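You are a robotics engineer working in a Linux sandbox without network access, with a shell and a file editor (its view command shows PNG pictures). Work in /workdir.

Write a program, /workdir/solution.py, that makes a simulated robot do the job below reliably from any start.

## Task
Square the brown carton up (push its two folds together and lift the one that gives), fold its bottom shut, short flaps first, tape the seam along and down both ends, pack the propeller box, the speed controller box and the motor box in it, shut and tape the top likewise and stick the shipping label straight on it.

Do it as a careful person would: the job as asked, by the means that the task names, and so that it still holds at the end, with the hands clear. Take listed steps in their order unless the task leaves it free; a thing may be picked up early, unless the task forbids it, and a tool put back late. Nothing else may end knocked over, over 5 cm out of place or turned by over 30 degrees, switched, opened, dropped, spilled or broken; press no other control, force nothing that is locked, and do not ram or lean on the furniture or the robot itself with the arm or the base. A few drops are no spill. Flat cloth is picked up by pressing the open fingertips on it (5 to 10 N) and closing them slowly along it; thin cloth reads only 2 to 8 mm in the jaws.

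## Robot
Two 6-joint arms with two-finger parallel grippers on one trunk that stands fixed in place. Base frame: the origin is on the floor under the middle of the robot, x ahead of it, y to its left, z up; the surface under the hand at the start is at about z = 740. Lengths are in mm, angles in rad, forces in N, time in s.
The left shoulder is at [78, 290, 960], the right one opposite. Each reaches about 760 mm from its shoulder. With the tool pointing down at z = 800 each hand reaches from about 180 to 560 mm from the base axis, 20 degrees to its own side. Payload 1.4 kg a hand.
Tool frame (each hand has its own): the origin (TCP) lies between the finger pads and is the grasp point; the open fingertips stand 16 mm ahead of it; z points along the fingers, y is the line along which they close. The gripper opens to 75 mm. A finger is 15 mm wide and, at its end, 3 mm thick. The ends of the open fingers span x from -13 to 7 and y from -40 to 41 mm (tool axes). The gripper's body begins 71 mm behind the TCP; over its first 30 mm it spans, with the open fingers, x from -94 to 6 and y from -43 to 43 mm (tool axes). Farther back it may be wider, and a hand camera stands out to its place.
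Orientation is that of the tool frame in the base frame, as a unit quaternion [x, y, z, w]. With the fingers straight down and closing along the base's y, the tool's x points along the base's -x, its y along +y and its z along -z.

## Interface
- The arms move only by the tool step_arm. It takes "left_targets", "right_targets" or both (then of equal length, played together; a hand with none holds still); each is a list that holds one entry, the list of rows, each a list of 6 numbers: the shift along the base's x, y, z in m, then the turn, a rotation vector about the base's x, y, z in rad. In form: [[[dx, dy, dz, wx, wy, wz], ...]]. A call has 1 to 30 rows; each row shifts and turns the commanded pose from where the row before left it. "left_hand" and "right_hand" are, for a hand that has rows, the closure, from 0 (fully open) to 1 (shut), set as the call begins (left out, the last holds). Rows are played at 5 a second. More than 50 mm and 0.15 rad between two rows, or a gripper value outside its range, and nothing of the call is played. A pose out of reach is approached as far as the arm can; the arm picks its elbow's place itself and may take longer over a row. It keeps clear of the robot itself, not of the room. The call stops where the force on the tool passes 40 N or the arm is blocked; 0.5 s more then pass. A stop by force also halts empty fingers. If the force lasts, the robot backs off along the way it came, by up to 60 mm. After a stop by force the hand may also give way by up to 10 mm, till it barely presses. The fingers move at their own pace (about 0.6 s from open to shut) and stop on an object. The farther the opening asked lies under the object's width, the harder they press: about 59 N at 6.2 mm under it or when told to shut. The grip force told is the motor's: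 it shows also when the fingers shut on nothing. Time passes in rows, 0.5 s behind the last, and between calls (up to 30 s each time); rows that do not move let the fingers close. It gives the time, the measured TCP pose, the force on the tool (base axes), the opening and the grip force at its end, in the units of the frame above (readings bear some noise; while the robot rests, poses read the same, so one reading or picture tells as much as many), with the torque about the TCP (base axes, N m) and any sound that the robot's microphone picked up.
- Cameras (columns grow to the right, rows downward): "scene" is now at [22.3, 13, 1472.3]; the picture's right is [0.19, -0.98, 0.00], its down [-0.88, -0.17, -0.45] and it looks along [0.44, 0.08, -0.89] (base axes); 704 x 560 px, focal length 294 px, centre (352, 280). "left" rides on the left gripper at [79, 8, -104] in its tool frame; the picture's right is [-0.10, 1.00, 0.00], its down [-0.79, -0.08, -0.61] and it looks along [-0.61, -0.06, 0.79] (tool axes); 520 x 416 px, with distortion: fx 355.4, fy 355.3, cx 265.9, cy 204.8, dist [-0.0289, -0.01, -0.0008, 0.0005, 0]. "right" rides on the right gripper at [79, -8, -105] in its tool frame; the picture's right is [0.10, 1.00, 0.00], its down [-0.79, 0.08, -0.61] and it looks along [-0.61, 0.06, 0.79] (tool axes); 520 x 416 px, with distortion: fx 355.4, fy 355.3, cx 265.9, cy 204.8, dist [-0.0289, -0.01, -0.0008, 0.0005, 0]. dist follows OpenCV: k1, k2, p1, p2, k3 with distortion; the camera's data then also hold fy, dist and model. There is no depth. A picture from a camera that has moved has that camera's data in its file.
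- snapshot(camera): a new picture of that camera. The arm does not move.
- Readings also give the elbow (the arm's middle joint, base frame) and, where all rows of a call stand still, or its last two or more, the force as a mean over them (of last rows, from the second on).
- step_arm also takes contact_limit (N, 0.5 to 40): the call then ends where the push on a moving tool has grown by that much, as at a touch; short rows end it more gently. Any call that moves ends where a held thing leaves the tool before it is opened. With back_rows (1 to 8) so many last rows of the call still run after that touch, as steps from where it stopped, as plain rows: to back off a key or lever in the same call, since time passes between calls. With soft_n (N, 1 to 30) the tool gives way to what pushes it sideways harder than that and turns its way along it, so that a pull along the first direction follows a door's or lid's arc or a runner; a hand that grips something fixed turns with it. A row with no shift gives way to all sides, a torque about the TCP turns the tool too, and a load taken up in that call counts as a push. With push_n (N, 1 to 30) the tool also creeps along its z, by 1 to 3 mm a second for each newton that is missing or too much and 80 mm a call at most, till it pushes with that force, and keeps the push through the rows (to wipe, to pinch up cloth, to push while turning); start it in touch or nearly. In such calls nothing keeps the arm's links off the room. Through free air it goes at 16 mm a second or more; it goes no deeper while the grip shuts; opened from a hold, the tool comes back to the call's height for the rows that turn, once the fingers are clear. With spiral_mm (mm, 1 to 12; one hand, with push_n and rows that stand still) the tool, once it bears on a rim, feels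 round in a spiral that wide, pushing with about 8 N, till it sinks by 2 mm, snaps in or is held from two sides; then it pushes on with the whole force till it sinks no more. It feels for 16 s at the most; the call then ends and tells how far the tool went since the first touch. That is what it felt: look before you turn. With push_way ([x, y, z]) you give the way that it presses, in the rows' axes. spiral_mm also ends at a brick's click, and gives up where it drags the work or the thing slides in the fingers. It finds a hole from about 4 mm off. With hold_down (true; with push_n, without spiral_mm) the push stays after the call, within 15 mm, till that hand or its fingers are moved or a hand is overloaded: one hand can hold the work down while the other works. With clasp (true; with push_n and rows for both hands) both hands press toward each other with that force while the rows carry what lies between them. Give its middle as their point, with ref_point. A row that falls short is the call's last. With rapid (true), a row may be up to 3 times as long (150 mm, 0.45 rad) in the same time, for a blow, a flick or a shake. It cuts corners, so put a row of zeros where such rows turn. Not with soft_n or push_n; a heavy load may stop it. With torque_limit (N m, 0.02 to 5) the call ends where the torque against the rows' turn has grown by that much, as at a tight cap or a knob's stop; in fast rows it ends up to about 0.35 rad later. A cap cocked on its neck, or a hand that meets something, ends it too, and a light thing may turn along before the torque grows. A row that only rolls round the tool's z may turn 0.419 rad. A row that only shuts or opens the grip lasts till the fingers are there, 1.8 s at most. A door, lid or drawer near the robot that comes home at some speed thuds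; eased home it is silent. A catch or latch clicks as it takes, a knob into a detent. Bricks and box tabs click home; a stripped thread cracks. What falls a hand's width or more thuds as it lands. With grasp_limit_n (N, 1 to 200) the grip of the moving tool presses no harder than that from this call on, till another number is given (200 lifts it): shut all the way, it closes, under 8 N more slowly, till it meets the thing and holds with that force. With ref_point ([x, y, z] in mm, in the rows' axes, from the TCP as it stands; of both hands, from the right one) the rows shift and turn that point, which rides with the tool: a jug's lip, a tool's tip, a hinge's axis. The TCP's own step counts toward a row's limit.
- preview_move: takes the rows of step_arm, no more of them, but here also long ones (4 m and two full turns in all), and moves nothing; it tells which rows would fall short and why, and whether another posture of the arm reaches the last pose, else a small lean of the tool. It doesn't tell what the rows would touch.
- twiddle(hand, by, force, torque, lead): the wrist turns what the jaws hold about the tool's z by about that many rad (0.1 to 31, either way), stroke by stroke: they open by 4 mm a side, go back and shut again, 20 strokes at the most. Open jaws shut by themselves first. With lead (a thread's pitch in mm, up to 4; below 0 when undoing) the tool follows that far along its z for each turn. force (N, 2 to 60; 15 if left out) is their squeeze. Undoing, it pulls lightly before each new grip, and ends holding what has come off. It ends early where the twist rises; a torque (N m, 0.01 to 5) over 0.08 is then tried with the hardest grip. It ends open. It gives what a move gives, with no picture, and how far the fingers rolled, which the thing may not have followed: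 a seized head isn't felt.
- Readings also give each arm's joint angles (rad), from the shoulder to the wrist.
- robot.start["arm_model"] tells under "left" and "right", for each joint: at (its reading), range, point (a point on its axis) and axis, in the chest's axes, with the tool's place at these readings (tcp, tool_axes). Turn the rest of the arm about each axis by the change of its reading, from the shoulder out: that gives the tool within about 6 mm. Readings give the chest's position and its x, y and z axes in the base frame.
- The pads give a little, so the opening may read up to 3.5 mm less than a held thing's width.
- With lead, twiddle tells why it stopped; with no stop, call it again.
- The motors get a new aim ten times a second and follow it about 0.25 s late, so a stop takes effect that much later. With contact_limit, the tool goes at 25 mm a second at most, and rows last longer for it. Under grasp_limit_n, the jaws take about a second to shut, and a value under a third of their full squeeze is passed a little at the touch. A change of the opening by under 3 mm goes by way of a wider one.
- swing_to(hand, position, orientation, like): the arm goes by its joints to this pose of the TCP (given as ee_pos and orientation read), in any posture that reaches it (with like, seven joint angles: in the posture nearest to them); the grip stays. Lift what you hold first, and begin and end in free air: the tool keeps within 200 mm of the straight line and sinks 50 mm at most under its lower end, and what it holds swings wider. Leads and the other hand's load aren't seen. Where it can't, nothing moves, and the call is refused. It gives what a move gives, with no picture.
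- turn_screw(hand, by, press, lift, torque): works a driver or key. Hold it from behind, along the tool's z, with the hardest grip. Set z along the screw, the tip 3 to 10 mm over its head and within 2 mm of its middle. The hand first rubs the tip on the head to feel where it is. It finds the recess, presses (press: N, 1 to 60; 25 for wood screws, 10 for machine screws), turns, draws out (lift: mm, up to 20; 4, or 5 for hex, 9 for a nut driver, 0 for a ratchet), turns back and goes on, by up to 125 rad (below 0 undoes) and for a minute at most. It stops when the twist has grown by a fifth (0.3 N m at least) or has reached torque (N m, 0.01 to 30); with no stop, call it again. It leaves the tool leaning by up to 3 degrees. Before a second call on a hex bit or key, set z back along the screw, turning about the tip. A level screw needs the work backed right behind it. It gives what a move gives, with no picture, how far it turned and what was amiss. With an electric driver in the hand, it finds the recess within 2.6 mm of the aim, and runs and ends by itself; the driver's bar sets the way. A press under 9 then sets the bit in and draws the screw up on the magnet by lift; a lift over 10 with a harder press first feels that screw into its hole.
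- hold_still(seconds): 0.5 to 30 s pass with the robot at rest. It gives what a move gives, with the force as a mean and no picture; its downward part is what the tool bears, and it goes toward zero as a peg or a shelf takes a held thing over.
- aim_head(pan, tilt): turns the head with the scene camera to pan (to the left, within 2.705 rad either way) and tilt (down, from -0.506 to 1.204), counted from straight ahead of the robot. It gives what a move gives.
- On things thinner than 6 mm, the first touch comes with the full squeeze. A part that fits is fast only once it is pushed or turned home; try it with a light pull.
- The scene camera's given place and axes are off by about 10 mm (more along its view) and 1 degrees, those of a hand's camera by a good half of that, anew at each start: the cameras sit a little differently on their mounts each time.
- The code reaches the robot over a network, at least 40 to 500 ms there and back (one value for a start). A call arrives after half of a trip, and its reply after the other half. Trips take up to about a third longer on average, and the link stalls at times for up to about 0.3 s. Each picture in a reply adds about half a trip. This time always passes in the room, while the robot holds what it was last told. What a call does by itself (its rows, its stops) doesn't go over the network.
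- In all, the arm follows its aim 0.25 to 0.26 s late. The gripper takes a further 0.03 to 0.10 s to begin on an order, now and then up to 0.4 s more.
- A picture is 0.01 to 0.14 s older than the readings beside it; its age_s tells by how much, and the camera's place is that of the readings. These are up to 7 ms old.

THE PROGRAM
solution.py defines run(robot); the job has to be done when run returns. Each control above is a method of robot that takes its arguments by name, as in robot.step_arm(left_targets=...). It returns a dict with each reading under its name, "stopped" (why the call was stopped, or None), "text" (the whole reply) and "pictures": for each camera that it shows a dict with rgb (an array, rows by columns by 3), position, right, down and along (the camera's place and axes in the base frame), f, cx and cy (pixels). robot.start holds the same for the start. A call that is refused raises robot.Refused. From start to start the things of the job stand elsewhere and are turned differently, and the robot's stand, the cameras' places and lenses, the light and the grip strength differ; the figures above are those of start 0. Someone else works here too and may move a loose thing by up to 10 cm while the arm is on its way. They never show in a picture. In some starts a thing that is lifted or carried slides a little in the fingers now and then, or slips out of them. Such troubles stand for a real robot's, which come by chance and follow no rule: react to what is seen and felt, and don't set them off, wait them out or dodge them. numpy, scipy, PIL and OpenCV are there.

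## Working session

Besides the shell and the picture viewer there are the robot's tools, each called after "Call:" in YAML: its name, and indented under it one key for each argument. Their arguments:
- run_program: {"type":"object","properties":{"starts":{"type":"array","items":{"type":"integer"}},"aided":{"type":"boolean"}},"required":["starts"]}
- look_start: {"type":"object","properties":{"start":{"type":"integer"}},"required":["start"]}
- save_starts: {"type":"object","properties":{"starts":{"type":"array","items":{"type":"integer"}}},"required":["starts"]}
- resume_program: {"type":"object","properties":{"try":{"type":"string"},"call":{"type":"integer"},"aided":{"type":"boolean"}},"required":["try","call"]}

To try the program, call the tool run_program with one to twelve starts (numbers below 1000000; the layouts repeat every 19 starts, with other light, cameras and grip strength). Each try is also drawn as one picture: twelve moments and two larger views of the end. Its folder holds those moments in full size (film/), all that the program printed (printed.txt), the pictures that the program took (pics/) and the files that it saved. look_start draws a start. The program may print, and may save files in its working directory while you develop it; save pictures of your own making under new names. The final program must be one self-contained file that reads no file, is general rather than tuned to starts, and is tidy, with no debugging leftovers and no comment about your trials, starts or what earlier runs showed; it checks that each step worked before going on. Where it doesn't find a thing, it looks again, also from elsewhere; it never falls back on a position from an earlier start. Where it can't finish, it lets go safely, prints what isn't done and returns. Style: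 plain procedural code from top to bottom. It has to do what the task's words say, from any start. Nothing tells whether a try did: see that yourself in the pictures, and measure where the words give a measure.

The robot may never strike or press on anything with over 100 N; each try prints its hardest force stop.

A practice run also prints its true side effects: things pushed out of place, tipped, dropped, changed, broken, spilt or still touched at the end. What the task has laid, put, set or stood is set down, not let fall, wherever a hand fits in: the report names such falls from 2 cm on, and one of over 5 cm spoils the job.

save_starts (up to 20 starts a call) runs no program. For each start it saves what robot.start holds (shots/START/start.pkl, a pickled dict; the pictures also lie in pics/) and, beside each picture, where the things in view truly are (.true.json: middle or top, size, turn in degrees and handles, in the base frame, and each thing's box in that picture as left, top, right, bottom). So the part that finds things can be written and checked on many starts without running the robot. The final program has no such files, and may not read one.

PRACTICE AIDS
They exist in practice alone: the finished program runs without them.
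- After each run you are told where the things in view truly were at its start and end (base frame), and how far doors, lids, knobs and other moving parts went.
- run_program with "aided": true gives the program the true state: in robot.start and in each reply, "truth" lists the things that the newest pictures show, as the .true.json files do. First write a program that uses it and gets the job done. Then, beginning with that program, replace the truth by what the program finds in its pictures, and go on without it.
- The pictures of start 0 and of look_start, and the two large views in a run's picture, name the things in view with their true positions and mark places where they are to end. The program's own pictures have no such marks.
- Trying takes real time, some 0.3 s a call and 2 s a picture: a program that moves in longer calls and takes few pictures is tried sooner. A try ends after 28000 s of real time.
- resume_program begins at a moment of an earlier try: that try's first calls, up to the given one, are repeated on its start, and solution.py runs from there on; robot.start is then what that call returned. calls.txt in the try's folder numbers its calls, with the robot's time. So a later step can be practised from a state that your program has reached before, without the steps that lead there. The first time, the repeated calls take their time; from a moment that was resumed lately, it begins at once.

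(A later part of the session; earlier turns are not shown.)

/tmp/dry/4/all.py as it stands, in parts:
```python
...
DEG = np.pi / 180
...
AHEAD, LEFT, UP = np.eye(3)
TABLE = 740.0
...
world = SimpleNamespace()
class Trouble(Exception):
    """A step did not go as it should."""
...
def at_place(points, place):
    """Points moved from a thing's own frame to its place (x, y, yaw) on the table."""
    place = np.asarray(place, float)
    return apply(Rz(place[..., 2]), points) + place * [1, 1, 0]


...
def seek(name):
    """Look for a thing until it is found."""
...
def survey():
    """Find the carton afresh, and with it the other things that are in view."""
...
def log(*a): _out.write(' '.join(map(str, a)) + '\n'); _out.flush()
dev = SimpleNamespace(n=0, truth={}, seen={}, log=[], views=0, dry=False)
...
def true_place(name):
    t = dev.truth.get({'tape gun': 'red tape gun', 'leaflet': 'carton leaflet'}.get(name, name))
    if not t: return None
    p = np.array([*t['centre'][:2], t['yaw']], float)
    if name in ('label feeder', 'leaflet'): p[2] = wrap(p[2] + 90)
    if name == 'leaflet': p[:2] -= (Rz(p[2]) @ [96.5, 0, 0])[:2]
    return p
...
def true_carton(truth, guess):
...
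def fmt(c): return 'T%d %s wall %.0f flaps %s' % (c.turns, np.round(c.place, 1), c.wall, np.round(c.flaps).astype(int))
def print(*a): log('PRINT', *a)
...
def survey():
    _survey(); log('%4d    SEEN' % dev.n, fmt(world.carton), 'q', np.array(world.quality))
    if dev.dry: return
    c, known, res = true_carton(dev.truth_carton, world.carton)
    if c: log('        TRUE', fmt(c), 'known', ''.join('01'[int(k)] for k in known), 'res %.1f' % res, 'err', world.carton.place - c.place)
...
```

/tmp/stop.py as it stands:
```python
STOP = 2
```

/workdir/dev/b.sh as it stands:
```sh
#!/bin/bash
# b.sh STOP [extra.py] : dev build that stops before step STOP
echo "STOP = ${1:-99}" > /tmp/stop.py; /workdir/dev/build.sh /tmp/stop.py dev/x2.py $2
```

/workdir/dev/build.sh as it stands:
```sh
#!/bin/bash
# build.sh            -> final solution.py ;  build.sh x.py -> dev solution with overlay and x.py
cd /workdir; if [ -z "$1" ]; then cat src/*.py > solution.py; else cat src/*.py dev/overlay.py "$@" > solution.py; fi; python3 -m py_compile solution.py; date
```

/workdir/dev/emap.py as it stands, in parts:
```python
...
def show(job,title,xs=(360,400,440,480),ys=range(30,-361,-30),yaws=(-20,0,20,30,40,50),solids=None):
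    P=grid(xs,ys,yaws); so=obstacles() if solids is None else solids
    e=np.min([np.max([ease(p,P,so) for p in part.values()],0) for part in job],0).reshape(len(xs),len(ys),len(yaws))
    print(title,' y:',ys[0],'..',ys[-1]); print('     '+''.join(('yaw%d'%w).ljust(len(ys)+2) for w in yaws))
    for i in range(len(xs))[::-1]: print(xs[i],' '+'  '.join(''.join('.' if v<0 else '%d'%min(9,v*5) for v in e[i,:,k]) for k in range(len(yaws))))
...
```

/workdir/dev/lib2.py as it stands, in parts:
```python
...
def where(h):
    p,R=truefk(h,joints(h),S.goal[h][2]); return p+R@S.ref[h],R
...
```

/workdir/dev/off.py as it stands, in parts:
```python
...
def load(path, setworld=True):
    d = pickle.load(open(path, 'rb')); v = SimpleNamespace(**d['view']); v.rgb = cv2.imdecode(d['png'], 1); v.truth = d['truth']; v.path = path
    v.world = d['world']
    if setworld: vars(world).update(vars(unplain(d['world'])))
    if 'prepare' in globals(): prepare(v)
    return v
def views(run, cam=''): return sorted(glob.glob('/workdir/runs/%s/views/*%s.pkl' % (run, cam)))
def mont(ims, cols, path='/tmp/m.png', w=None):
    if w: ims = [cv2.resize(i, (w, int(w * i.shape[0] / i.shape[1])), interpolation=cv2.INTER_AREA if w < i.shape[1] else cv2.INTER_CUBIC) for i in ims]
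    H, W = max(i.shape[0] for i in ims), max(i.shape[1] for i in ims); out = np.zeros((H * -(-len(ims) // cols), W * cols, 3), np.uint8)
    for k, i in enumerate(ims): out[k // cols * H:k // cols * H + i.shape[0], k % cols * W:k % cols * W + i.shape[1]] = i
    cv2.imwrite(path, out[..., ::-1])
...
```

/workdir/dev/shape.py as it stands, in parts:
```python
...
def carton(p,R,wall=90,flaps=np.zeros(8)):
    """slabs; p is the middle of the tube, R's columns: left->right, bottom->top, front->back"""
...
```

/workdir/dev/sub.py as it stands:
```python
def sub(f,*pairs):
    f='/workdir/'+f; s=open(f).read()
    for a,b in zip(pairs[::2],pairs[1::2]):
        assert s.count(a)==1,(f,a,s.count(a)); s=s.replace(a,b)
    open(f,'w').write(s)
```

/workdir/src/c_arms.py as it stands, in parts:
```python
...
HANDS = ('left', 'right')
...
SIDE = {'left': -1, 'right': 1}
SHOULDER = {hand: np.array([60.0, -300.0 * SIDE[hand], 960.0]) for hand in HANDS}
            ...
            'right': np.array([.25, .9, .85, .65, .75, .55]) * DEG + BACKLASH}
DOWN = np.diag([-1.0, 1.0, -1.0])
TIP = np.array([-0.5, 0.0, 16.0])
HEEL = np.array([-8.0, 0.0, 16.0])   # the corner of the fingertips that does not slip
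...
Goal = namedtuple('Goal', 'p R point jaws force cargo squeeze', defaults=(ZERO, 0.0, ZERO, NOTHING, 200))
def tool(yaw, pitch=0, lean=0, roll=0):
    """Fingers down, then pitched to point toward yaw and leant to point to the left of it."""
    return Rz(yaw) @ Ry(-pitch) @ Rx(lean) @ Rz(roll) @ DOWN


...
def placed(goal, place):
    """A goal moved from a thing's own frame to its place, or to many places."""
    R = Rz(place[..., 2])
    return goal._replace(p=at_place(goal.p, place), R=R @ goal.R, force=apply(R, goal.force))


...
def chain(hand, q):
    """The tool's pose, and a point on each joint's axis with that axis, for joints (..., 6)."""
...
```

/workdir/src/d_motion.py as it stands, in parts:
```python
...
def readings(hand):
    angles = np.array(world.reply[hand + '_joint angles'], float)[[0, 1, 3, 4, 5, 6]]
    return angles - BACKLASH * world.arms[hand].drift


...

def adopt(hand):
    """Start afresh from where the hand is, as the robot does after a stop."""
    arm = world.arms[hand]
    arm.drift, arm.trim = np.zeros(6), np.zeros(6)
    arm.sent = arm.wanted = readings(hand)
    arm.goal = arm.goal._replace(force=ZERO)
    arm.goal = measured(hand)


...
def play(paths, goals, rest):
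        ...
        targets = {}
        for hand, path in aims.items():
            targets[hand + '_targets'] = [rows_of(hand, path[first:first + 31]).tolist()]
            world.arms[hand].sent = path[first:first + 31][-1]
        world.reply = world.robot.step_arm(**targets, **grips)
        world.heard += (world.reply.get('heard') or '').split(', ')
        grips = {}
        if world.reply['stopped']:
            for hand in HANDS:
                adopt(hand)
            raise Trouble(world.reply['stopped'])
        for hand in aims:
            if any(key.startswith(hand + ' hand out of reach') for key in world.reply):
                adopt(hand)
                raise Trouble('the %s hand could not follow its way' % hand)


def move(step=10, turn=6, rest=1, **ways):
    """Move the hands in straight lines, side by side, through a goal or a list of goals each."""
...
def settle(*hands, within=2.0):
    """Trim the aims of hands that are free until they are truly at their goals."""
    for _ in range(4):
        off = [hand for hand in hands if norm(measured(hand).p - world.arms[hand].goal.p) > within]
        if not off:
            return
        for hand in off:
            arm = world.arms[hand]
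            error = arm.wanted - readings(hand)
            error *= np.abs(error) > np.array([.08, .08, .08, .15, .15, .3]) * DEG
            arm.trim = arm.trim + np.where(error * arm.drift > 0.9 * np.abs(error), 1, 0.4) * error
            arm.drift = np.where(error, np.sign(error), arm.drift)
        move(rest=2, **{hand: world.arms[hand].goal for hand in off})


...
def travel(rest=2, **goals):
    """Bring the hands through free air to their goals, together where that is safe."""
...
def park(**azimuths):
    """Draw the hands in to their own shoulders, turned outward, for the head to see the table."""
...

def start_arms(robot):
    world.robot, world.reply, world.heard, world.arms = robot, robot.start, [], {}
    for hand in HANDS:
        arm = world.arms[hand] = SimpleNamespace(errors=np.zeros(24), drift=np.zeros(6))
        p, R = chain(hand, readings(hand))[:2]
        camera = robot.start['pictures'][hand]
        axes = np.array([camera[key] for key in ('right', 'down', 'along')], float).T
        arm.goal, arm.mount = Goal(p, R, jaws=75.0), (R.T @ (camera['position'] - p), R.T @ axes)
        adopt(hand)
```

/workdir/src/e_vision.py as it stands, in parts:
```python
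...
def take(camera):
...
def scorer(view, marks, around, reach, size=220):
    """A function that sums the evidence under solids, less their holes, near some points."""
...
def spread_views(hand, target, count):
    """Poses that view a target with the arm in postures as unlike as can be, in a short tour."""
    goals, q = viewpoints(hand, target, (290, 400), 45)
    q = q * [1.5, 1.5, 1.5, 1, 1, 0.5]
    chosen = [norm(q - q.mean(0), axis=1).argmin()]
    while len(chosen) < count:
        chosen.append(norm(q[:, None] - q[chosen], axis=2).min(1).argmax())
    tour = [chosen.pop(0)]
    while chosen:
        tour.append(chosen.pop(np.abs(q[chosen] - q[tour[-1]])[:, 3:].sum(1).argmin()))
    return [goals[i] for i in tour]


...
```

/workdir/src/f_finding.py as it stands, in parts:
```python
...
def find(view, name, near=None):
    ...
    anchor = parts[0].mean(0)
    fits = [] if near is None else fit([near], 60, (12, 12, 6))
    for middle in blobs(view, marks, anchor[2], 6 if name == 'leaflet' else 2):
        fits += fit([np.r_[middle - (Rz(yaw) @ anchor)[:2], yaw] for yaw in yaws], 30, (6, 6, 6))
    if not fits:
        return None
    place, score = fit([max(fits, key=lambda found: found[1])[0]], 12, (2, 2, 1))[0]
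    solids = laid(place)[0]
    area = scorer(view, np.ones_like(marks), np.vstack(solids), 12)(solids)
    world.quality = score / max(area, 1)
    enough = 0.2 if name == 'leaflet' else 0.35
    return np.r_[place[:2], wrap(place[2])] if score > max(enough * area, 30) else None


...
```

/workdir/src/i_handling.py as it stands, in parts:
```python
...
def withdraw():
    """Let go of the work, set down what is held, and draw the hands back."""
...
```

```bash
cd /workdir && cat > /tmp/ed.py <<'E'
exec(open('dev/sub.py').read())
sub('src/d_motion.py',
'''    """Start afresh from where the hand is, as the robot does after a stop."""
    arm = world.arms[hand]
    arm.drift, arm.trim = np.zeros(6), np.zeros(6)
    arm.sent = arm.wanted = readings(hand)
''','''    """Take where the hand is as its goal, with no push."""
    arm = world.arms[hand]
    arm.trim, arm.wanted = np.zeros(6), readings(hand)
''',
'''            for hand in HANDS:
                adopt(hand)
            raise Trouble(world.reply['stopped'])
''','''            for hand in HANDS:
                adopt(hand)
                world.arms[hand].sent = readings(hand)
            raise Trouble(world.reply['stopped'])
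''',
'''            arm.trim = arm.trim + np.where(error * arm.drift > 0.9 * np.abs(error), 1, 0.4) * error
''','''            gain = np.where(error * arm.drift > 0.9 * np.abs(error), 1, 0.4)
            arm.trim = np.clip(arm.trim + gain * error, -MOST_TRIM, MOST_TRIM)
''',
'''        adopt(hand)

''' if 0 else '''R.T @ axes)
        adopt(hand)
''','''R.T @ axes)
        arm.sent = readings(hand)
        adopt(hand)
''',
'''def start_arms(robot):''','''def renew_aim(hand):
    """Tell the robot the hand's aim outright, as steps add up wrongly after a stop."""
    p, R = chain(hand, world.arms[hand].sent)[:2]
    world.reply = world.robot.swing_to(hand=hand, position=p.tolist(), like=world.reply[hand + '_joint angles'],
                                       orientation=Rotation.from_matrix(R).as_quat().tolist())


def start_arms(robot):''')
sub('src/c_arms.py','DOWN = np.diag','MOST_TRIM = np.array([1, 1.5, 1.5, 3, 3, 3]) * DEG\nDOWN = np.diag')
sub('src/e_vision.py','''    q = q * [1.5, 1.5, 1.5, 1, 1, 0.5]
''','''    if len(goals) <= count:
        return goals
    q = q * [1.5, 1.5, 1.5, 1, 1, 0.5]
''')
sub('src/f_finding.py','''    area = scorer(view, np.ones_like(marks), np.vstack(solids), 12)(solids)
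''','''    area = scorer(view, np.where(view.hidden, 0.4, 1).astype(np.float32), np.vstack(solids), 12)(solids)
''')
E
python3 /tmp/ed.py
cat > dev/x3.py <<'E'

def peek(tag=''):
    take('scene'); c = true_carton(dev.seen, world.carton)[0]; log('      PEEK', tag, fmt(c) if c else None, 'feeder', true_place('label feeder'))
def exp():
    c = world.carton; peek()
    for h in HANDS:
        log('before', h, (world.arms[h].sent - readings(h)) / DEG); t = world.reply['time']; renew_aim(h); log('after', (world.arms[h].sent - readings(h)) / DEG, world.reply['time'] - t, world.reply['text'][:200])
    def g(hand, place, lean, h=0, down=0):
        p = at_place(np.array([0, -SIDE[hand] * 125, TABLE + 8 + h]), place); d = p - SHOULDER[hand]
        return Goal(p, tool(np.arctan2(d[1], d[0]) / DEG, np.interp(norm(d[:2]), [300, 450, 650], [0, 10, 45]), SIDE[hand] * lean, -SIDE[hand] * 90), HEEL, 0.0, -down * UP)
    def pose(*a, **k): return {h: g(h, *a, **k) for h in HANDS}
    p0 = c.place; sx = 1 if p0[0] < 420 else -1
    for lean, N, d in ((20, 3, (sx * 40, 0, 10)), (20, 6, (-sx * 20, 0, -20)), (32, 3, (0, 15, 10))):
        p1 = p0 + d
        try:
            travel(**pose(p0, lean, 40)); move(rest=2, **pose(p0, lean)); move(rest=2, **pose(p0, lean, 0, N))
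            move(step=8, rest=2, **{h: [g(h, p0 + t * np.array(d), lean, 0, N) for t in np.linspace(0, 1, 5)[1:]] for h in HANDS})
            move(**{h: [g(h, p1, lean), g(h, p1, lean, 40)] for h in HANDS})
        except Trouble as t: log('TROUBLE', t); withdraw()
        park(); peek('wanted %s' % (d,)); survey(); p0 = world.carton.place
    f0 = world.places['label feeder']
    def f(place, h=0, down=0): return placed(Goal(np.array([0, 44, TABLE + 75 + h]), tool(-90, 25, 0, 180), HEEL, 70.0, -down * UP), place)
    for N, d in ((7, (-20, 80, 10)), (11, (-10, 60, -10)), (7, (30, -100, 0))):
        f1 = f0 + d
        try:
            travel(left=f(f0, 40)); move(left=f(f0), rest=2); move(left=f(f0, 0, N), rest=2)
            move(left=[f(f0 + t * np.array(d), 0, N) for t in np.linspace(0, 1, 5)[1:]], step=8, rest=2)
            move(left=[f(f1), f(f1, 40)])
        except Trouble as t: log('TROUBLE', t); withdraw()
        park(); peek('wanted %s' % (d,)); seek('label feeder'); f0 = world.places['label feeder']
STEPS = STEPS[:1] + (('exp', exp),)
E
cat > /tmp/w3.py <<'E'
exec(open('/workdir/dev/off.py').read()); exec(open('/workdir/dev/emap.py').read())
for yaw,t in ((-90,25),(-90,15),(90,25),(90,15)):
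  for side in (44,-44):
    f=Goal(np.array([0, side, TABLE + 75]), tool(yaw, t, 0, 180), HEEL, 70.0, -7 * UP)
    show([{0:[{'left':f}]}],'feeder %d %d %d'%(yaw,t,side),(420,460,500,540,580),range(260,-30,-30),(-20,0,10,25))
E
python3 /tmp/w3.py
```

```text
feeder -90 25 44  y: 260 .. -10
     yaw-20      yaw0        yaw10       yaw25       
580  ..........  ..1223220.  666666630.  6641......
540  ..........  6666666665  66666652..  6641......
500  0356666542  6666666664  66666641..  6651......
460  6666666666  6666666663  66666640..  6651......
420  6666666666  6666666641  6666663...  6661......
feeder -90 25 -44  y: 260 .. -10
     yaw-20      yaw0        yaw10       yaw25       
580  ..........  223220....  666631....  2.........
540  3444320...  666666631.  666630....  2.........
500  6666666662  66666642..  66652.....  2.........
460  6666666666  66666630..  66641.....  2.........
420  6666666666  6666651...  66630.....  3.........
feeder -90 15 44  y: 260 .. -10
     yaw-20      yaw0        yaw10       yaw25       
580  ..........  .012210...  66666642..  6520......
540  ..........  6666666664  66666631..  6630......
500  6666666642  6666666653  66666630..  663.......
460  6666666666  6666666641  6666652...  663.......
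420  6666666666  6666666620  6666640...  663.......
feeder -90 15 -44  y: 260 .. -10
     yaw-20      yaw0        yaw10       yaw25       
580  ..........  1210......  444310....  1.........
540  6666420...  66666642..  66641.....  1.........
500  6666666640  66666631..  66631.....  1.........
460  6666666666  6666641...  6662......  0.........
420  6666666666  6666630...  6651......  0.........
feeder 90 25 44  y: 260 .. -10
     yaw-20      yaw0        yaw10       yaw25       
580  652.......  ..........  ..........  ..........
540  666640....  663.......  40........  ..........
500  6666664...  66665.....  6663......  52........
460  666666662.  6666662...  666662....  66640.....
420  6666666662  66666664..  6666664...  666663....
feeder 90 25 -44  y: 260 .. -10
     yaw-20      yaw0        yaw10       yaw25       
580  63........  ..........  ..........  ..........
540  6664......  ..........  ..........  ..........
500  666661....  65........  ..........  ..........
460  6666662...  6663......  64........  ..........
420  66666661..  66664.....  6662......  52........
feeder 90 15 44  y: 260 .. -10
     yaw-20      yaw0        yaw10       yaw25       
580  531.......  ..........  ..........  ..........
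540  666651....  6663......  6530......  41........
500  66666662..  6666662...  666663....  66663.....
460  666666665.  66666666..  66666663..  6666664...
420  6666666666  6666666662  666666665.  666666662.
feeder 90 15 -44  y: 260 .. -10
     yaw-20      yaw0        yaw10       yaw25       
580  630.......  ..........  ..........  ..........
540  66651.....  3.........  ..........  ..........
500  666665....  6662......  64........  ..........
460  66666661..  666660....  6665......  651.......
420  666666662.  6666663...  666663....  66661.....
```

```bash
cd /workdir && dev/b.sh 99 dev/x3.py
```

```text
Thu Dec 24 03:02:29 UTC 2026
```

Call:
run_program:
  starts: [13,11]
  aided: true

```text
start 13: the program ran to its end; ended at 131 s after 64 calls; force stops 0; side effects: none; picture: runs/046_start13/film.png
truly, at the start (base frame, mm): brown carton middle [365.0, -180.0, 742.0], turned -90.0 degrees; propeller box middle [278.0, 204.0, 754.0], turned -5.0 degrees; brown carton inside top [323.0, -180.0, 813.0], turned -90.0 degrees; speed controller box middle [349.0, 105.0, 753.0], turned 49.0 degrees; motor box middle [240.0, -21.0, 761.0], turned 166.0 degrees; shipping label middle [468.0, 50.0, 815.0], turned -90.0 degrees; brown carton left wall middle [365.0, -145.0, 748.0], turned to 2.0 degrees (shut 90.0, open 0.0); brown carton left bottom flap middle [285.0, -145.0, 748.0], turned to 0.0 degrees (shut 90.0, open 0.0); brown carton front bottom flap middle [281.0, -180.0, 742.0], turned to 0.0 degrees (shut 90.0, open 0.0); brown carton back wall middle [365.0, -320.0, 751.0], turned to 178.0 degrees (shut 90.0, open 0.0); brown carton back bottom flap middle [281.0, -320.0, 751.0], turned to 0.0 degrees (shut 90.0, open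 0.0); brown carton left top flap middle [445.0, -145.0, 748.0], turned to 0.0 degrees (shut 90.0, open 0.0); brown carton front top flap middle [449.0, -180.0, 742.0], turned to 0.0 degrees (shut 90.0, open 0.0); brown carton back top flap middle [449.0, -320.0, 751.0], turned to 0.0 degrees (shut 90.0, open 0.0); label feeder middle [501.0, 50.0, 777.0], turned -90.0 degrees; carton leaflet middle [699.0, -250.0, 873.0], turned -90.0 degrees
truly, at the end (base frame, mm): brown carton middle [365.0, -180.0, 742.0], turned -90.0 degrees; propeller box middle [278.0, 204.0, 754.0], turned -5.0 degrees; brown carton inside top [323.0, -180.0, 813.0], turned -90.0 degrees; speed controller box middle [349.0, 105.0, 753.0], turned 49.0 degrees; motor box middle [240.0, -21.0, 761.0], turned 166.0 degrees; shipping label middle [468.0, 50.0, 815.0], turned -90.0 degrees; brown carton back bottom flap middle [281.0, -320.0, 751.0], turned to 0.0 degrees (shut 90.0, open 0.0); red tape gun middle [389.0, -541.0, 769.0], turned 10.0 degrees; brown carton back wall middle [365.0, -320.0, 751.0], turned to 178.0 degrees (shut 90.0, open 0.0); brown carton back top flap middle [449.0, -320.0, 751.0], turned to 0.0 degrees (shut 90.0, open 0.0); brown carton front bottom flap middle [281.0, -180.0, 742.0], turned to 0.0 degrees (shut 90.0, open 0.0); brown carton left bottom flap middle [285.0, -145.0, 748.0], turned to 0.0 degrees (shut 90.0, open 0.0); brown carton left wall middle [365.0, -145.0, 748.0], turned to 2.0 degrees (shut 90.0, open 0.0); brown carton front top flap middle [449.0, -180.0, 742.0], turned to 0.0 degrees (shut 90.0, open 0.0); label feeder middle [501.0, 50.0, 777.0], turned -90.0 degrees; brown carton left top flap middle [445.0, -145.0, 748.0], turned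 to 0.0 degrees (shut 90.0, open 0.0)
truly, parts that move: brown carton left wall turns from 90 (shut) to 0 (open) degrees: 2 at the start, 2 to 2 on the way, 2 at the end; brown carton left bottom flap turns from 90 (shut) to 0 (open) degrees: 0 at the start, 0 to 0 on the way, 0 at the end; brown carton front bottom flap turns from 90 (shut) to 0 (open) degrees: 0 at the start, 0 to 0 on the way, 0 at the end; brown carton back wall turns from 90 (shut) to 0 (open) degrees: 178 at the start, 178 to 178 on the way, 178 at the end; brown carton back bottom flap turns from 90 (shut) to 0 (open) degrees: 0 at the start, 0 to 0 on the way, 0 at the end; brown carton left top flap turns from 90 (shut) to 0 (open) degrees: 0 at the start, 0 to 0 on the way, 0 at the end; brown carton front top flap turns from 90 (shut) to 0 (open) degrees: 0 at the start, 0 to 0 on the way, 0 at the end; brown carton back top flap turns from 90 (shut) to 0 (open) degrees: 0 at the start, 0 to 0 on the way, 0 at the end

start 11: the program ran to its end; ended at 253 s after 126 calls; force stops 0; side effects: none; picture: runs/046_start11/film.png
truly, at the start (base frame, mm): brown carton middle [482.0, -124.0, 742.0], turned -86.0 degrees; propeller box middle [499.0, 305.0, 754.0], turned 0.0 degrees; brown carton inside top [440.0, -127.0, 813.0], turned -86.0 degrees; speed controller box middle [380.0, 321.0, 753.0], turned 89.0 degrees; motor box middle [390.0, 92.0, 761.0], turned -101.0 degrees; shipping label middle [498.0, 134.0, 815.0], turned -81.0 degrees; brown carton left bottom flap middle [400.0, -95.0, 748.0], turned to 0.0 degrees (shut 90.0, open 0.0); brown carton front bottom flap middle [399.0, -131.0, 742.0], turned to 0.0 degrees (shut 90.0, open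 0.0); brown carton back bottom flap middle [409.0, -270.0, 751.0], turned to 0.0 degrees (shut 90.0, open 0.0); brown carton left wall middle [480.0, -89.0, 748.0], turned to 2.0 degrees (shut 90.0, open 0.0); brown carton back wall middle [493.0, -264.0, 751.0], turned to 178.0 degrees (shut 90.0, open 0.0); label feeder middle [530.0, 139.0, 777.0], turned -81.0 degrees; brown carton left top flap middle [559.0, -83.0, 748.0], turned to 0.0 degrees (shut 90.0, open 0.0); brown carton front top flap middle [566.0, -118.0, 742.0], turned to 0.0 degrees (shut 90.0, open 0.0); brown carton back top flap middle [576.0, -257.0, 751.0], turned to 0.0 degrees (shut 90.0, open 0.0)
truly, at the end (base frame, mm): brown carton middle [476.0, -114.0, 742.0], turned -83.0 degrees; propeller box middle [499.0, 305.0, 754.0], turned 0.0 degrees; brown carton inside top [434.0, -119.0, 813.0], turned -83.0 degrees; speed controller box middle [380.0, 321.0, 753.0], turned 89.0 degrees; motor box middle [390.0, 92.0, 761.0], turned -101.0 degrees; shipping label middle [497.0, 134.0, 815.0], turned -82.0 degrees; brown carton back bottom flap middle [410.0, -263.0, 751.0], turned to 0.0 degrees (shut 90.0, open 0.0); label feeder middle [529.0, 140.0, 777.0], turned -82.0 degrees; red tape gun middle [553.0, -443.0, 769.0], turned -1.0 degrees; brown carton back wall middle [493.0, -253.0, 751.0], turned to 178.0 degrees (shut 90.0, open 0.0); brown carton front bottom flap middle [393.0, -124.0, 742.0], turned to 0.1 degrees (shut 90.0, open 0.0); brown carton back top flap middle [576.0, -243.0, 751.0], turned to 0.0 degrees (shut 90.0, open 0.0); brown carton left bottom flap middle [392.0, -89.0, 748.0], turned to 0.0 degrees (shut 90.0, open 0.0)
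truly, parts that move: brown carton left bottom flap turns from 90 (shut) to 0 (open) degrees: 0 at the start, 0 to 0 on the way, 0 at the end; brown carton front bottom flap turns from 90 (shut) to 0 (open) degrees: 0 at the start, 0 to 0.1 on the way, 0.1 at the end; brown carton back bottom flap turns from 90 (shut) to 0 (open) degrees: 0 at the start, 0 to 0 on the way, 0 at the end; brown carton left wall turns from 90 (shut) to 0 (open) degrees: 2 at the start, 2 to 2 on the way, 2 at the end; brown carton back wall turns from 90 (shut) to 0 (open) degrees: 178 at the start, 178 to 178 on the way, 178 at the end; brown carton left top flap turns from 90 (shut) to 0 (open) degrees: 0 at the start, 0 to 0 on the way, 0 at the end; brown carton front top flap turns from 90 (shut) to 0 (open) degrees: 0 at the start, 0 to 0.1 on the way, 0.1 at the end; brown carton back top flap turns from 90 (shut) to 0 (open) degrees: 0 at the start, 0 to 0 on the way, 0 at the end
```

```bash
cd /workdir && grep -v "travel\|park\|take_stock\|lookouts" runs/046_start13/out.txt | cut -c1-150 | tail -25; echo; sed -n '/STEP 1/,$p' runs/046_start11/out.txt | grep -v "park\|SEEN\|TRUE\|FIND" | cut -c1-170
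```

```text
    bright = np.percentile([view.image.max(2) for view in views], 75, axis=0).astype(np.float32)
             ~~~~~~~~~~~~~^^^^^^^^^^^^^^^^^^^^^^^^^^^^^^^^^^^^^^^^^^^^^^^^^^^
    return _quantile_unchecked(
        a, q, axis, out, overwrite_input, method, keepdims, weights)
    return _ureduce(a,
                    func=_quantile_ureduce_func,
    ...<5 lines>...
                    overwrite_input=overwrite_input,
                    method=method)
    r = func(a, **kwargs)
    result = _quantile(arr,
                       quantiles=q,
    ...<2 lines>...
                       out=out,
                       weights=wgt)
    slices_having_nans = np.isnan(arr[-1, ...])
                                  ~~~^^^^^^^^^
IndexError: index -1 is out of bounds for axis 0 with size 0

END time 131 calls 64 cpu 12

STEP 1 exp cpu 16
      PEEK  T0 [ 487.3 -194.     4.4] wall 2 flaps [0 0 0 0 0 0 0 0] feeder [530. 139.   9.]
before left [-0.5  0.6 -0.5 -0.7 -0.4  0.8]
after [-0.5  0.6 -0.5 -0.6 -0.3  0.8] 1.2999999999999972 time: 127.3
left_ee_pos: [341.7, 324.6, 1002.3]
left_orientation: [-0.058, 0.988, -0.004, 0.142]
left_ft_force: [-1.7, -2.2, -1.8]
left_moment: [0.09, 0.08, -0.03]
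left_width: 75.1
left_gripper_force:
before right [-0.   1.2 -1.2 -0.6 -0.4  1. ]
after [-0.   1.1 -1.2 -0.5 -0.4  0.8] 1.0000000000000142 time: 128.3
left_ee_pos: [341.8, 324.7, 1002.3]
left_orientation: [-0.058, 0.988, -0.004, 0.142]
left_ft_force: [-2.3, -0.5, -1.2]
left_moment: [0.08, 0.07, -0.04]
left_width: 75.1
left_gripper_force:
  74  132 exp r [ 486. -319.  788.] e [-0.1 -3.2 -0.3] [-0.3 -0.  -0.2] F [ 0.4  1.  -0.8] w0
  74  132 exp l [468. -70. 788.] e [ 0.7  1.3 -5.3] [0.5 0.1 0. ] F [-0.3  0.2  0.9] w0
  75  134 exp l [468. -70. 748.] e [-0.9  0.6  1. ] [-0.   0.1  0.1] F [ 0.1 -0.2 -0.3] w0
  75  134 exp r [ 486. -319.  748.] e [-1.3 -0.1  3.6] [-0.   0.2 -0. ] F [ 0.7  0.2 -0.9] w0
  76  136 exp l [468. -70. 748.] e [-0.8  0.1  0.2] [-0.3 -0.  -0. ] F [-0.1  0.1 -3.2] w0
  76  136 exp r [ 486. -319.  748.] e [-0.5  0.   3.6] [ 0.1  0.  -0. ] F [ 0.5  0.2 -4. ] w0
  77  139 exp l [407. -73. 748.] e [18.   4.3  0.8] [-0.2 -3.   1.7] F [-2.6 -1.3 -3.7] w0
  77  139 exp r [ 467. -316.  748.] e [16.1 -2.2  3.5] [-0.5 -4.  -0.4] F [-2.8 -0.2 -2.5] w0
  78  141 exp l [407. -73. 788.] e [-0.   1.1 -2.5] [0.5 0.2 0. ] F [ 0.1 -0.2  0.4] w0
  78  141 exp r [ 467. -316.  788.] e [-1.   3.5 -2.9] [0.7 0.2 0.1] F [-0.5 -0.8  0.8] w0
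      PEEK wanted (-40, 0, 10) T0 [ 480.3 -192.     8.6] wall 2 flaps [0 0 0 0 0 0 0 0] feeder [530. 139.   9.]
  82  151 exp r [ 487. -316.  788.] e [ 0.1 -2.8  1.6] [-0.3 -0.1 -0.3] F [ 0.4  0.8 -0.9] w0
  82  151 exp l [451. -69. 788.] e [ 1.   0.5 -1.3] [ 0.3 -0.3  0. ] F [-0.2  0.3  0.6] w0
  83  153 exp l [451. -69. 748.] e [-2.   0.1  1.6] [ 0.   0.  -0.1] F [ 0.1  0.1 -0.1] w0
  83  153 exp r [ 487. -316.  748.] e [-1.8  0.   2.9] [-0.   0.2 -0.2] F [ 0.4  0.2 -0.6] w0
  84  154 exp l [451. -69. 748.] e [-2.8 -1.1 -0.1] [-0.5  0.2 -0.2] F [-0.1  0.5 -6.2] w0
  84  154 exp r [ 487. -316.  748.] e [-0.7  0.2  3.3] [ 0.  -0.1 -0.2] F [ 0.3  0.1 -6.8] w0
  85  157 exp l [515. -70. 748.] e [-48.3  -1.1  -1. ] [-0.7 10.2 -4.5] F [  7.5  -4.  -11. ] w0
  85  157 exp r [ 464. -315.  748.] e [14.4 -4.6  3.9] [-0.9 -3.9 -0.6] F [-2.3  0.4 -6. ] w0
  86  160 exp l [515. -70. 788.] e [-2.2 -2.9  0.7] [-1.1  0.7 -0.7] F [ 0.7 -0.5 -1.1] w0
  86  160 exp r [ 464. -315.  788.] e [-2.1 -0.7 -3.5] [ 0.2  0.5 -0.3] F [ 0.1  0.6 -0.2] w0
      PEEK wanted (20, 0, -20) T0 [ 488.9 -193.8   -3.8] wall 2 flaps [0 0 0 0 0 0 0 0] feeder [530. 139.   9.]
  90  170 exp r [ 469. -319.  788.] e [ 2.5 -3.2  1.2] [-0.6 -0.5 -0.2] F [-0.1  0.6 -0.2] w0
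  90  170 exp l [486. -70. 788.] e [ 0.5 -1.1 -2. ] [ 0.3 -0.4 -0.2] F [-0.1  0.6  0.8] w0
  91  172 exp l [486. -70. 748.] e [ 0.2 -1.5  2.3] [-0.1 -0.2 -0.1] F [0.1 0.3 0.1] w0
  91  172 exp r [ 469. -319.  748.] e [-2.   0.2  2.9] [-0.2  0.3  0. ] F [ 0.4  0.  -0.2] w0
  92  174 exp l [486. -70. 748.] e [ 0.2 -2.3  3.2] [-0.4 -0.1 -0.2] F [ 0.2  0.2 -3.2] w0
  92  174 exp r [ 469. -319.  748.] e [-1.4 -0.4  2.2] [-0.1  0.  -0.1] F [ 0.3  0.3 -3.5] w0
  93  176 exp l [464. -55. 748.] e [-3.2 -2.7  0.3] [-0.8  0.2 -0.1] F [-0.3  1.1 -3.1] w0
  93  176 exp r [ 491. -304.  748.] e [-5.3 -4.8  3.8] [ 0.5  0.9 -0.6] F [ 2.2  2.8 -6.3] w0
  94  178 exp l [464. -55. 788.] e [-6.2 -0.  -6.3] [-0.1  1.3 -0.5] F [0.5 0.2 0.2] w0
  94  178 exp r [ 491. -304.  788.] e [-2.   2.1 -3.9] [ 0.3  0.7 -0.3] F [-0.3 -0.5  0.8] w0
      PEEK wanted (0, 15, 10) T0 [ 484.3 -183.4    7. ] wall 2 flaps [0 0 0 0 0 0 0 0] feeder [529. 140.   8.]
  98  188 exp l [512. 179. 855.] e [ 0.2  2.8 -1.1] [ 0.3 -0.5  0.2] F [-0.5 -0.6 -0.1] w70
  99  190 exp l [512. 179. 815.] e [-0.3  1.3 -1.8] [ 0.2 -0.1  0.1] F [-0.3 -0.2  0.2] w70
 100  192 exp l [512. 179. 815.] e [ 0.1  0.7 -1.8] [-0.4  0.3  0.7] F [-0.2 -0.5 -7.4] w70
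 101  196 exp l [485. 257. 815.] e [-21.    7.  -29.3] [ 3.7  5.2 -0.1] F [-0.5  0.7  1.5] w70
 102  198 exp l [485. 257. 855.] e [-0.   1.3 -1.3] [ 0.2  0.1 -0.3] F [ 0.2 -0.3 -0. ] w70
      PEEK wanted (-20, 80, 10) T0 [ 484.3 -183.4    7. ] wall 2 flaps [0 0 0 0 0 0 0 0] feeder [529. 140.   8.]
 106  208 exp l [512. 181. 855.] e [ 1.4  1.8 -1.3] [ 0.3 -0.2  0. ] F [-0.2 -0.3  0.2] w70
 107  210 exp l [512. 181. 815.] e [ 1.1  1.2 -0.2] [ 0.1 -0.1  0.5] F [-0.3 -0.2  0.1] w70
 108  212 exp l [512. 181. 815.] e [ 0.2 -1.7 -1. ] [-1.   0.3  0.7] F [ -0.3  -0.  -11.4] w70
 109  215 exp l [510. 241. 815.] e [-22.3  17.6 -45.1] [ 6.2  5.9 -0.4] F [ 0.4 -0.6 -0.4] w70
 110  218 exp l [510. 241. 855.] e [ 0.   1.8 -1. ] [0.1 0.6 0. ] F [ 0.7 -0.6 -0.4] w70
      PEEK wanted (-10, 60, -10) T0 [ 484.3 -183.4    7. ] wall 2 flaps [0 0 0 0 0 0 0 0] feeder [529. 140.   8.]
 114  227 exp l [511. 181. 855.] e [ 1.3 -0.1 -0.7] [ 0.2 -0.5 -0. ] F [-0.6  0.4  0.6] w70
 115  229 exp l [511. 181. 815.] e [-1.7  0.1 -0.6] [ 0.  -0.1  0.2] F [-0.4  0.1  0.2] w70
 116  231 exp l [511. 181. 815.] e [-1.8 -0.5 -2.1] [-0.6  0.4  0.5] F [-0.3 -0.1 -7.2] w70
 117  235 exp l [541.  81. 815.] e [-1.8 42.2 -1.9] [6.2 2.4 3.1] F [  3.2  -9.3 -12.5] w70
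 118  238 exp l [541.  81. 855.] e [-0.8  0.  -3.3] [0.5 0.7 0. ] F [0.2 0.2 0.8] w70
      PEEK wanted (30, -100, 0) T0 [ 484.3 -183.4    7. ] wall 2 flaps [0 0 0 0 0 0 0 0] feeder [529. 140.   8.]
 121  >> withdraw
 122  245 withdraw l [ 328.  321. 1002.] e [-1.7 -0.1 -0.4] [-0.   0.3 -0. ] F [0.2 0.  0.1] w75
 123  247 withdraw l [ 315.  320. 1070.] e [-0.6  0.5 -1.8] [0.1 1.  0. ] F [ 0.2 -0.1  1.2] w75
 124  249 withdraw r [ 288. -433.  998.] e [-2.7  1.  -2. ] [ 0.2  0.3 -0.1] F [0.1 0.3 1. ] w12
 125  251 withdraw r [ 278. -426. 1066.] e [-0.3 -1.1  0. ] [-0.2  0.4 -0. ] F [0.2 0.1 0. ] w12
ALL DONE
END time 253 calls 126 cpu 23
```

```bash
cd /workdir && grep -v "travel\|lookouts" runs/046_start13/out.txt | cut -c1-150 | head -40; cat > /tmp/w4.py <<'E'
exec(open('/workdir/dev/off.py').read())
v=load(views('046_start13')[-1]); print(world.places, world.carton)
E
python3 /tmp/w4.py
```

```text
STEP 0 find the things cpu 1
   2    4 park r [ 294. -435. 1000.] e [-1.2 -1.9  0.5] [-0.7  0.5 -0.3] F [ 0.3  0.2 -0.4] w75
   2    4 park l [ 329.  324. 1000.] e [-0.9 -0.6  1.4] [-0.5 -0.5 -0.3] F [ 0.1 -0.3 -1. ] w75
   3    FIND scene tape gun [ 411.5 -523.4   11.2] q 0.74 err [22.5 17.6  1.2]
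   5    FIND scene leaflet None q 0.11 err None
   6    9 park r [ 107. -566. 1000.] e [-3.8  2.   3.3] [-1.2  1.2  0. ] F [ 0.3 -0.2 -2.4] w75
   6    9 park l [ 324.  356. 1000.] e [-0.6 -1.7  1.2] [-0.3 -0.7 -0.1] F [-0.1  0.3 -0.7] w75
   7    FIND scene leaflet None q 0.13 err None
   8   14 park l [ 327.  262. 1000.] e [ 0.2 -2.8  1.1] [-1.1 -0.5 -0.4] F [-0.2  0.3 -0.6] w75
   8   14 park r [ 326. -347. 1000.] e [-0.2 -1.9 -0.8] [-0.5 -0.3  0.8] F [-0.2  0.6  0.6] w75
   9    FIND scene leaflet None q 0.19 err None
  10   17 park r [ 215. -521. 1000.] e [-3.8 -1.5  2.2] [-1.5  0.5 -0.1] F [ 0.6  0.5 -1.4] w75
  10   17 park l [ 281.  455. 1000.] e [-1.9 -3.8  1.9] [ 0.1 -1.   1.1] F [-0.2  0.5 -1.4] w75
  11    FIND scene leaflet None q 0.06 err None
  13    FIND left leaflet None q 0.07 err None
  15    FIND left leaflet [ 564.3 -201.3   13.9] q 0.42 err None
  16   35 park l [ 329.  324. 1000.] e [-1.1 -0.1  1.1] [ 0.3 -0.4 -0.3] F [ 0.   0.4 -0.8] w75
  16   35 park r [ 294. -435. 1000.] e [-2.2 -3.3 -0.3] [-0.9  0.   0.3] F [0.4 1.2 0.3] w75
  17    FIND scene label feeder [513.9  63.7   1.4] q 0.50 err [12.9 13.7  1.4]
  18    FIND scene propeller box [290.2 211.4  -3. ] q 0.61 err [12.2  7.4  2. ]
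  19    FIND scene speed controller box [361.8 116.1  50.2] q 0.46 err [12.8 11.1  1.2]
  20    FIND scene motor box None q 0.34 err None
  21   40 park r [ 107. -566. 1000.] e [-3.3  2.7  3.3] [-1.4  1.2 -0.1] F [-0.1 -0.3 -2.5] w75
  21   40 park l [ 324.  356. 1000.] e [-1.9  0.8  1.8] [ 0.5 -0.4  0.2] F [ 0.2 -0.1 -1.3] w75
  22    FIND scene motor box None q 0.33 err None
  23   44 park l [ 327.  262. 1000.] e [-2.1  0.5  2.3] [ 0.1 -0.2 -0.2] F [ 0.5  0.1 -1.7] w75
  23   44 park r [ 326. -347. 1000.] e [-0.6 -1.6 -3.1] [-0.5  0.3  0.9] F [-0.4  0.4  2. ] w75
  24    FIND scene motor box None q 0.32 err None
  25   47 park r [ 215. -521. 1000.] e [-3.3 -0.3  0.4] [-1.2  0.8  0. ] F [-0.1  0.1 -0.5] w75
  25   47 park l [ 281.  455. 1000.] e [-4.   0.4  7.5] [ 1.4 -0.6  1.6] F [ 1.   0.3 -5.1] w75
  26    FIND scene motor box None q 0.33 err None
  28    FIND left motor box None q 0.33 err None
  30    FIND left motor box None q 0.08 err None
  32    FIND left motor box None q 0.19 err None
  33   67 park l [ 329.  324. 1000.] e [-1.6  1.2  2.4] [ 0.1 -0.5  0. ] F [ 0.4 -0.7 -1.6] w75
  33   67 park r [ 294. -435. 1000.] e [-2.8 -2.6 -1.9] [-0.9  0.4  0.1] F [0.1 0.9 1.2] w75
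  35    FIND right motor box [243. -16. 160.] q 0.79 err [ 3.  5. -6.]
  36   74 park r [ 294. -435. 1000.] e [-1.4  0.4 -0.9] [-0.   0.5  0.1] F [ 0.  -0.2  0.4] w75
  37   78 take_stock r [ 320. -252.  907.] e [-0.4  1.2 -1.1] [0.3 0.1 0.2] F [ 0.  -0.4  0.8] w75
  39   81 take_stock r [ 292. -324.  885.] e [-1.3  0.1 -1.1] [-0.2  0.1  0.2] F [ 0.1 -0.2  0.7] w75
{'tape gun': array([ 411.5, -523.4,   11.2]), 'leaflet': array([ 564.3, -201.3,   13.9]), 'label feeder': array([513.9,  63.7,   1.4]), 'propeller box': array([290.2, 211.4,  -3. ]), 'speed controller box': array([361.8, 116.1,  50.2]), 'motor box': array([243., -16., 160.])} Carton(place=array([ 383.4, -236.3,    0.8]), turns=0, wall=2.0, flaps=array([0., 0., 0., 0., 0., 0., 0., 0.]))
```

View /workdir/runs/046_start13/film.png

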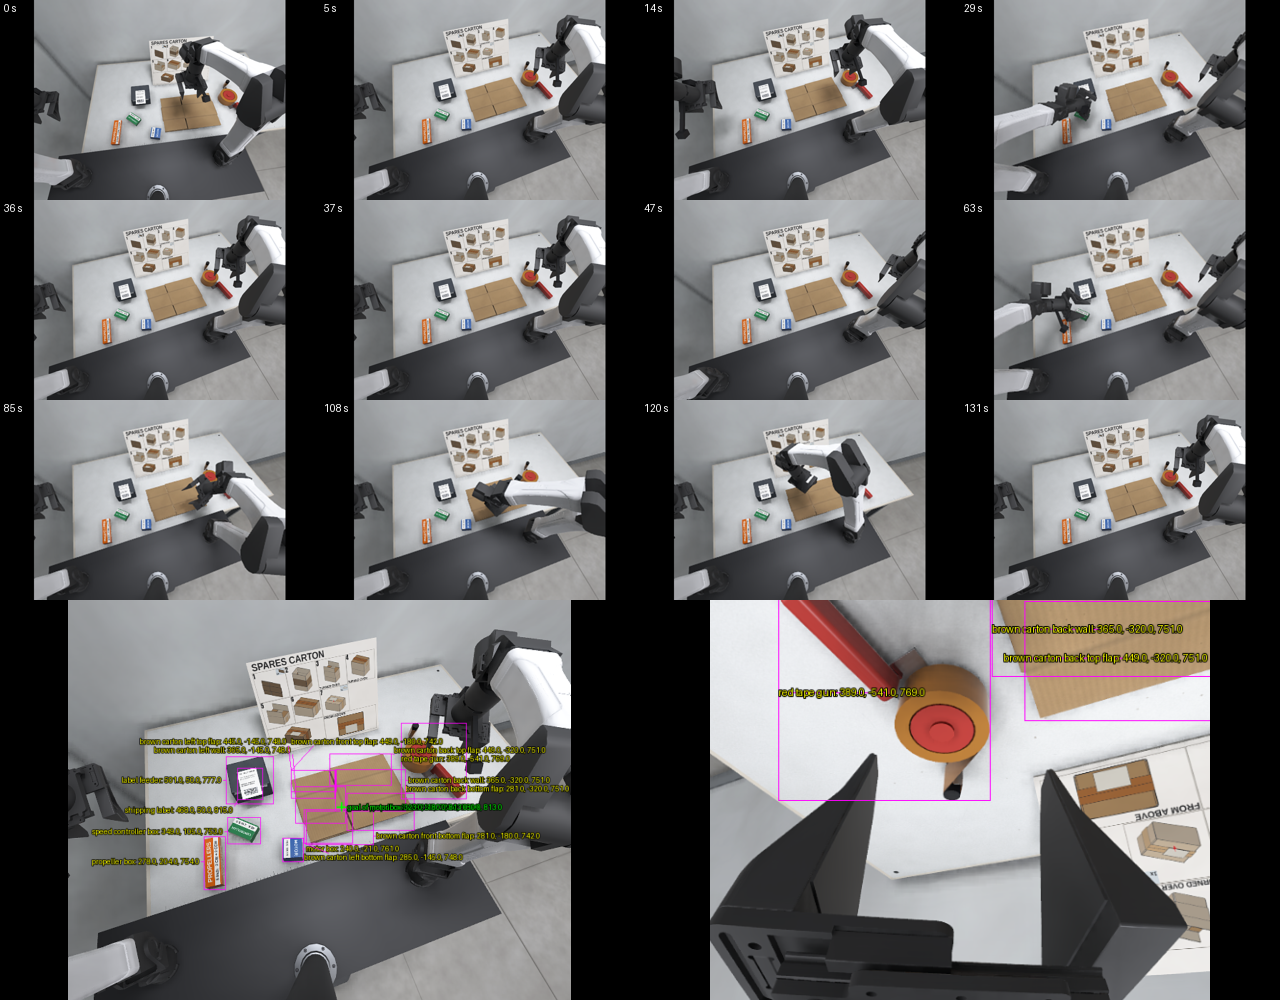

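```bash
cd /workdir && cat > /tmp/w4.py <<'E'
exec(open('/workdir/dev/off.py').read())
vs=[load(p) for p in views('046_start13')]
print([(v.n,v.camera) for v in vs])
mont([vs[k].rgb for k in (0,3,4)]+[v.rgb for v in vs if v.n in (15,28,35)],3,w=620)
E
python3 /tmp/w4.py
```

```text
[(3, 'scene'), (4, 'scene'), (5, 'scene'), (7, 'scene'), (9, 'scene'), (11, 'scene'), (13, 'left'), (15, 'left'), (17, 'scene'), (18, 'scene'), (19, 'scene'), (20, 'scene'), (22, 'scene'), (24, 'scene'), (26, 'scene'), (28, 'left'), (30, 'left'), (32, 'left'), (35, 'right'), (38, 'right'), (40, 'right'), (42, 'right'), (44, 'right'), (46, 'right'), (48, 'right'), (50, 'right'), (53, 'right'), (55, 'right'), (57, 'right'), (59, 'right'), (61, 'right'), (64, 'scene')]
```

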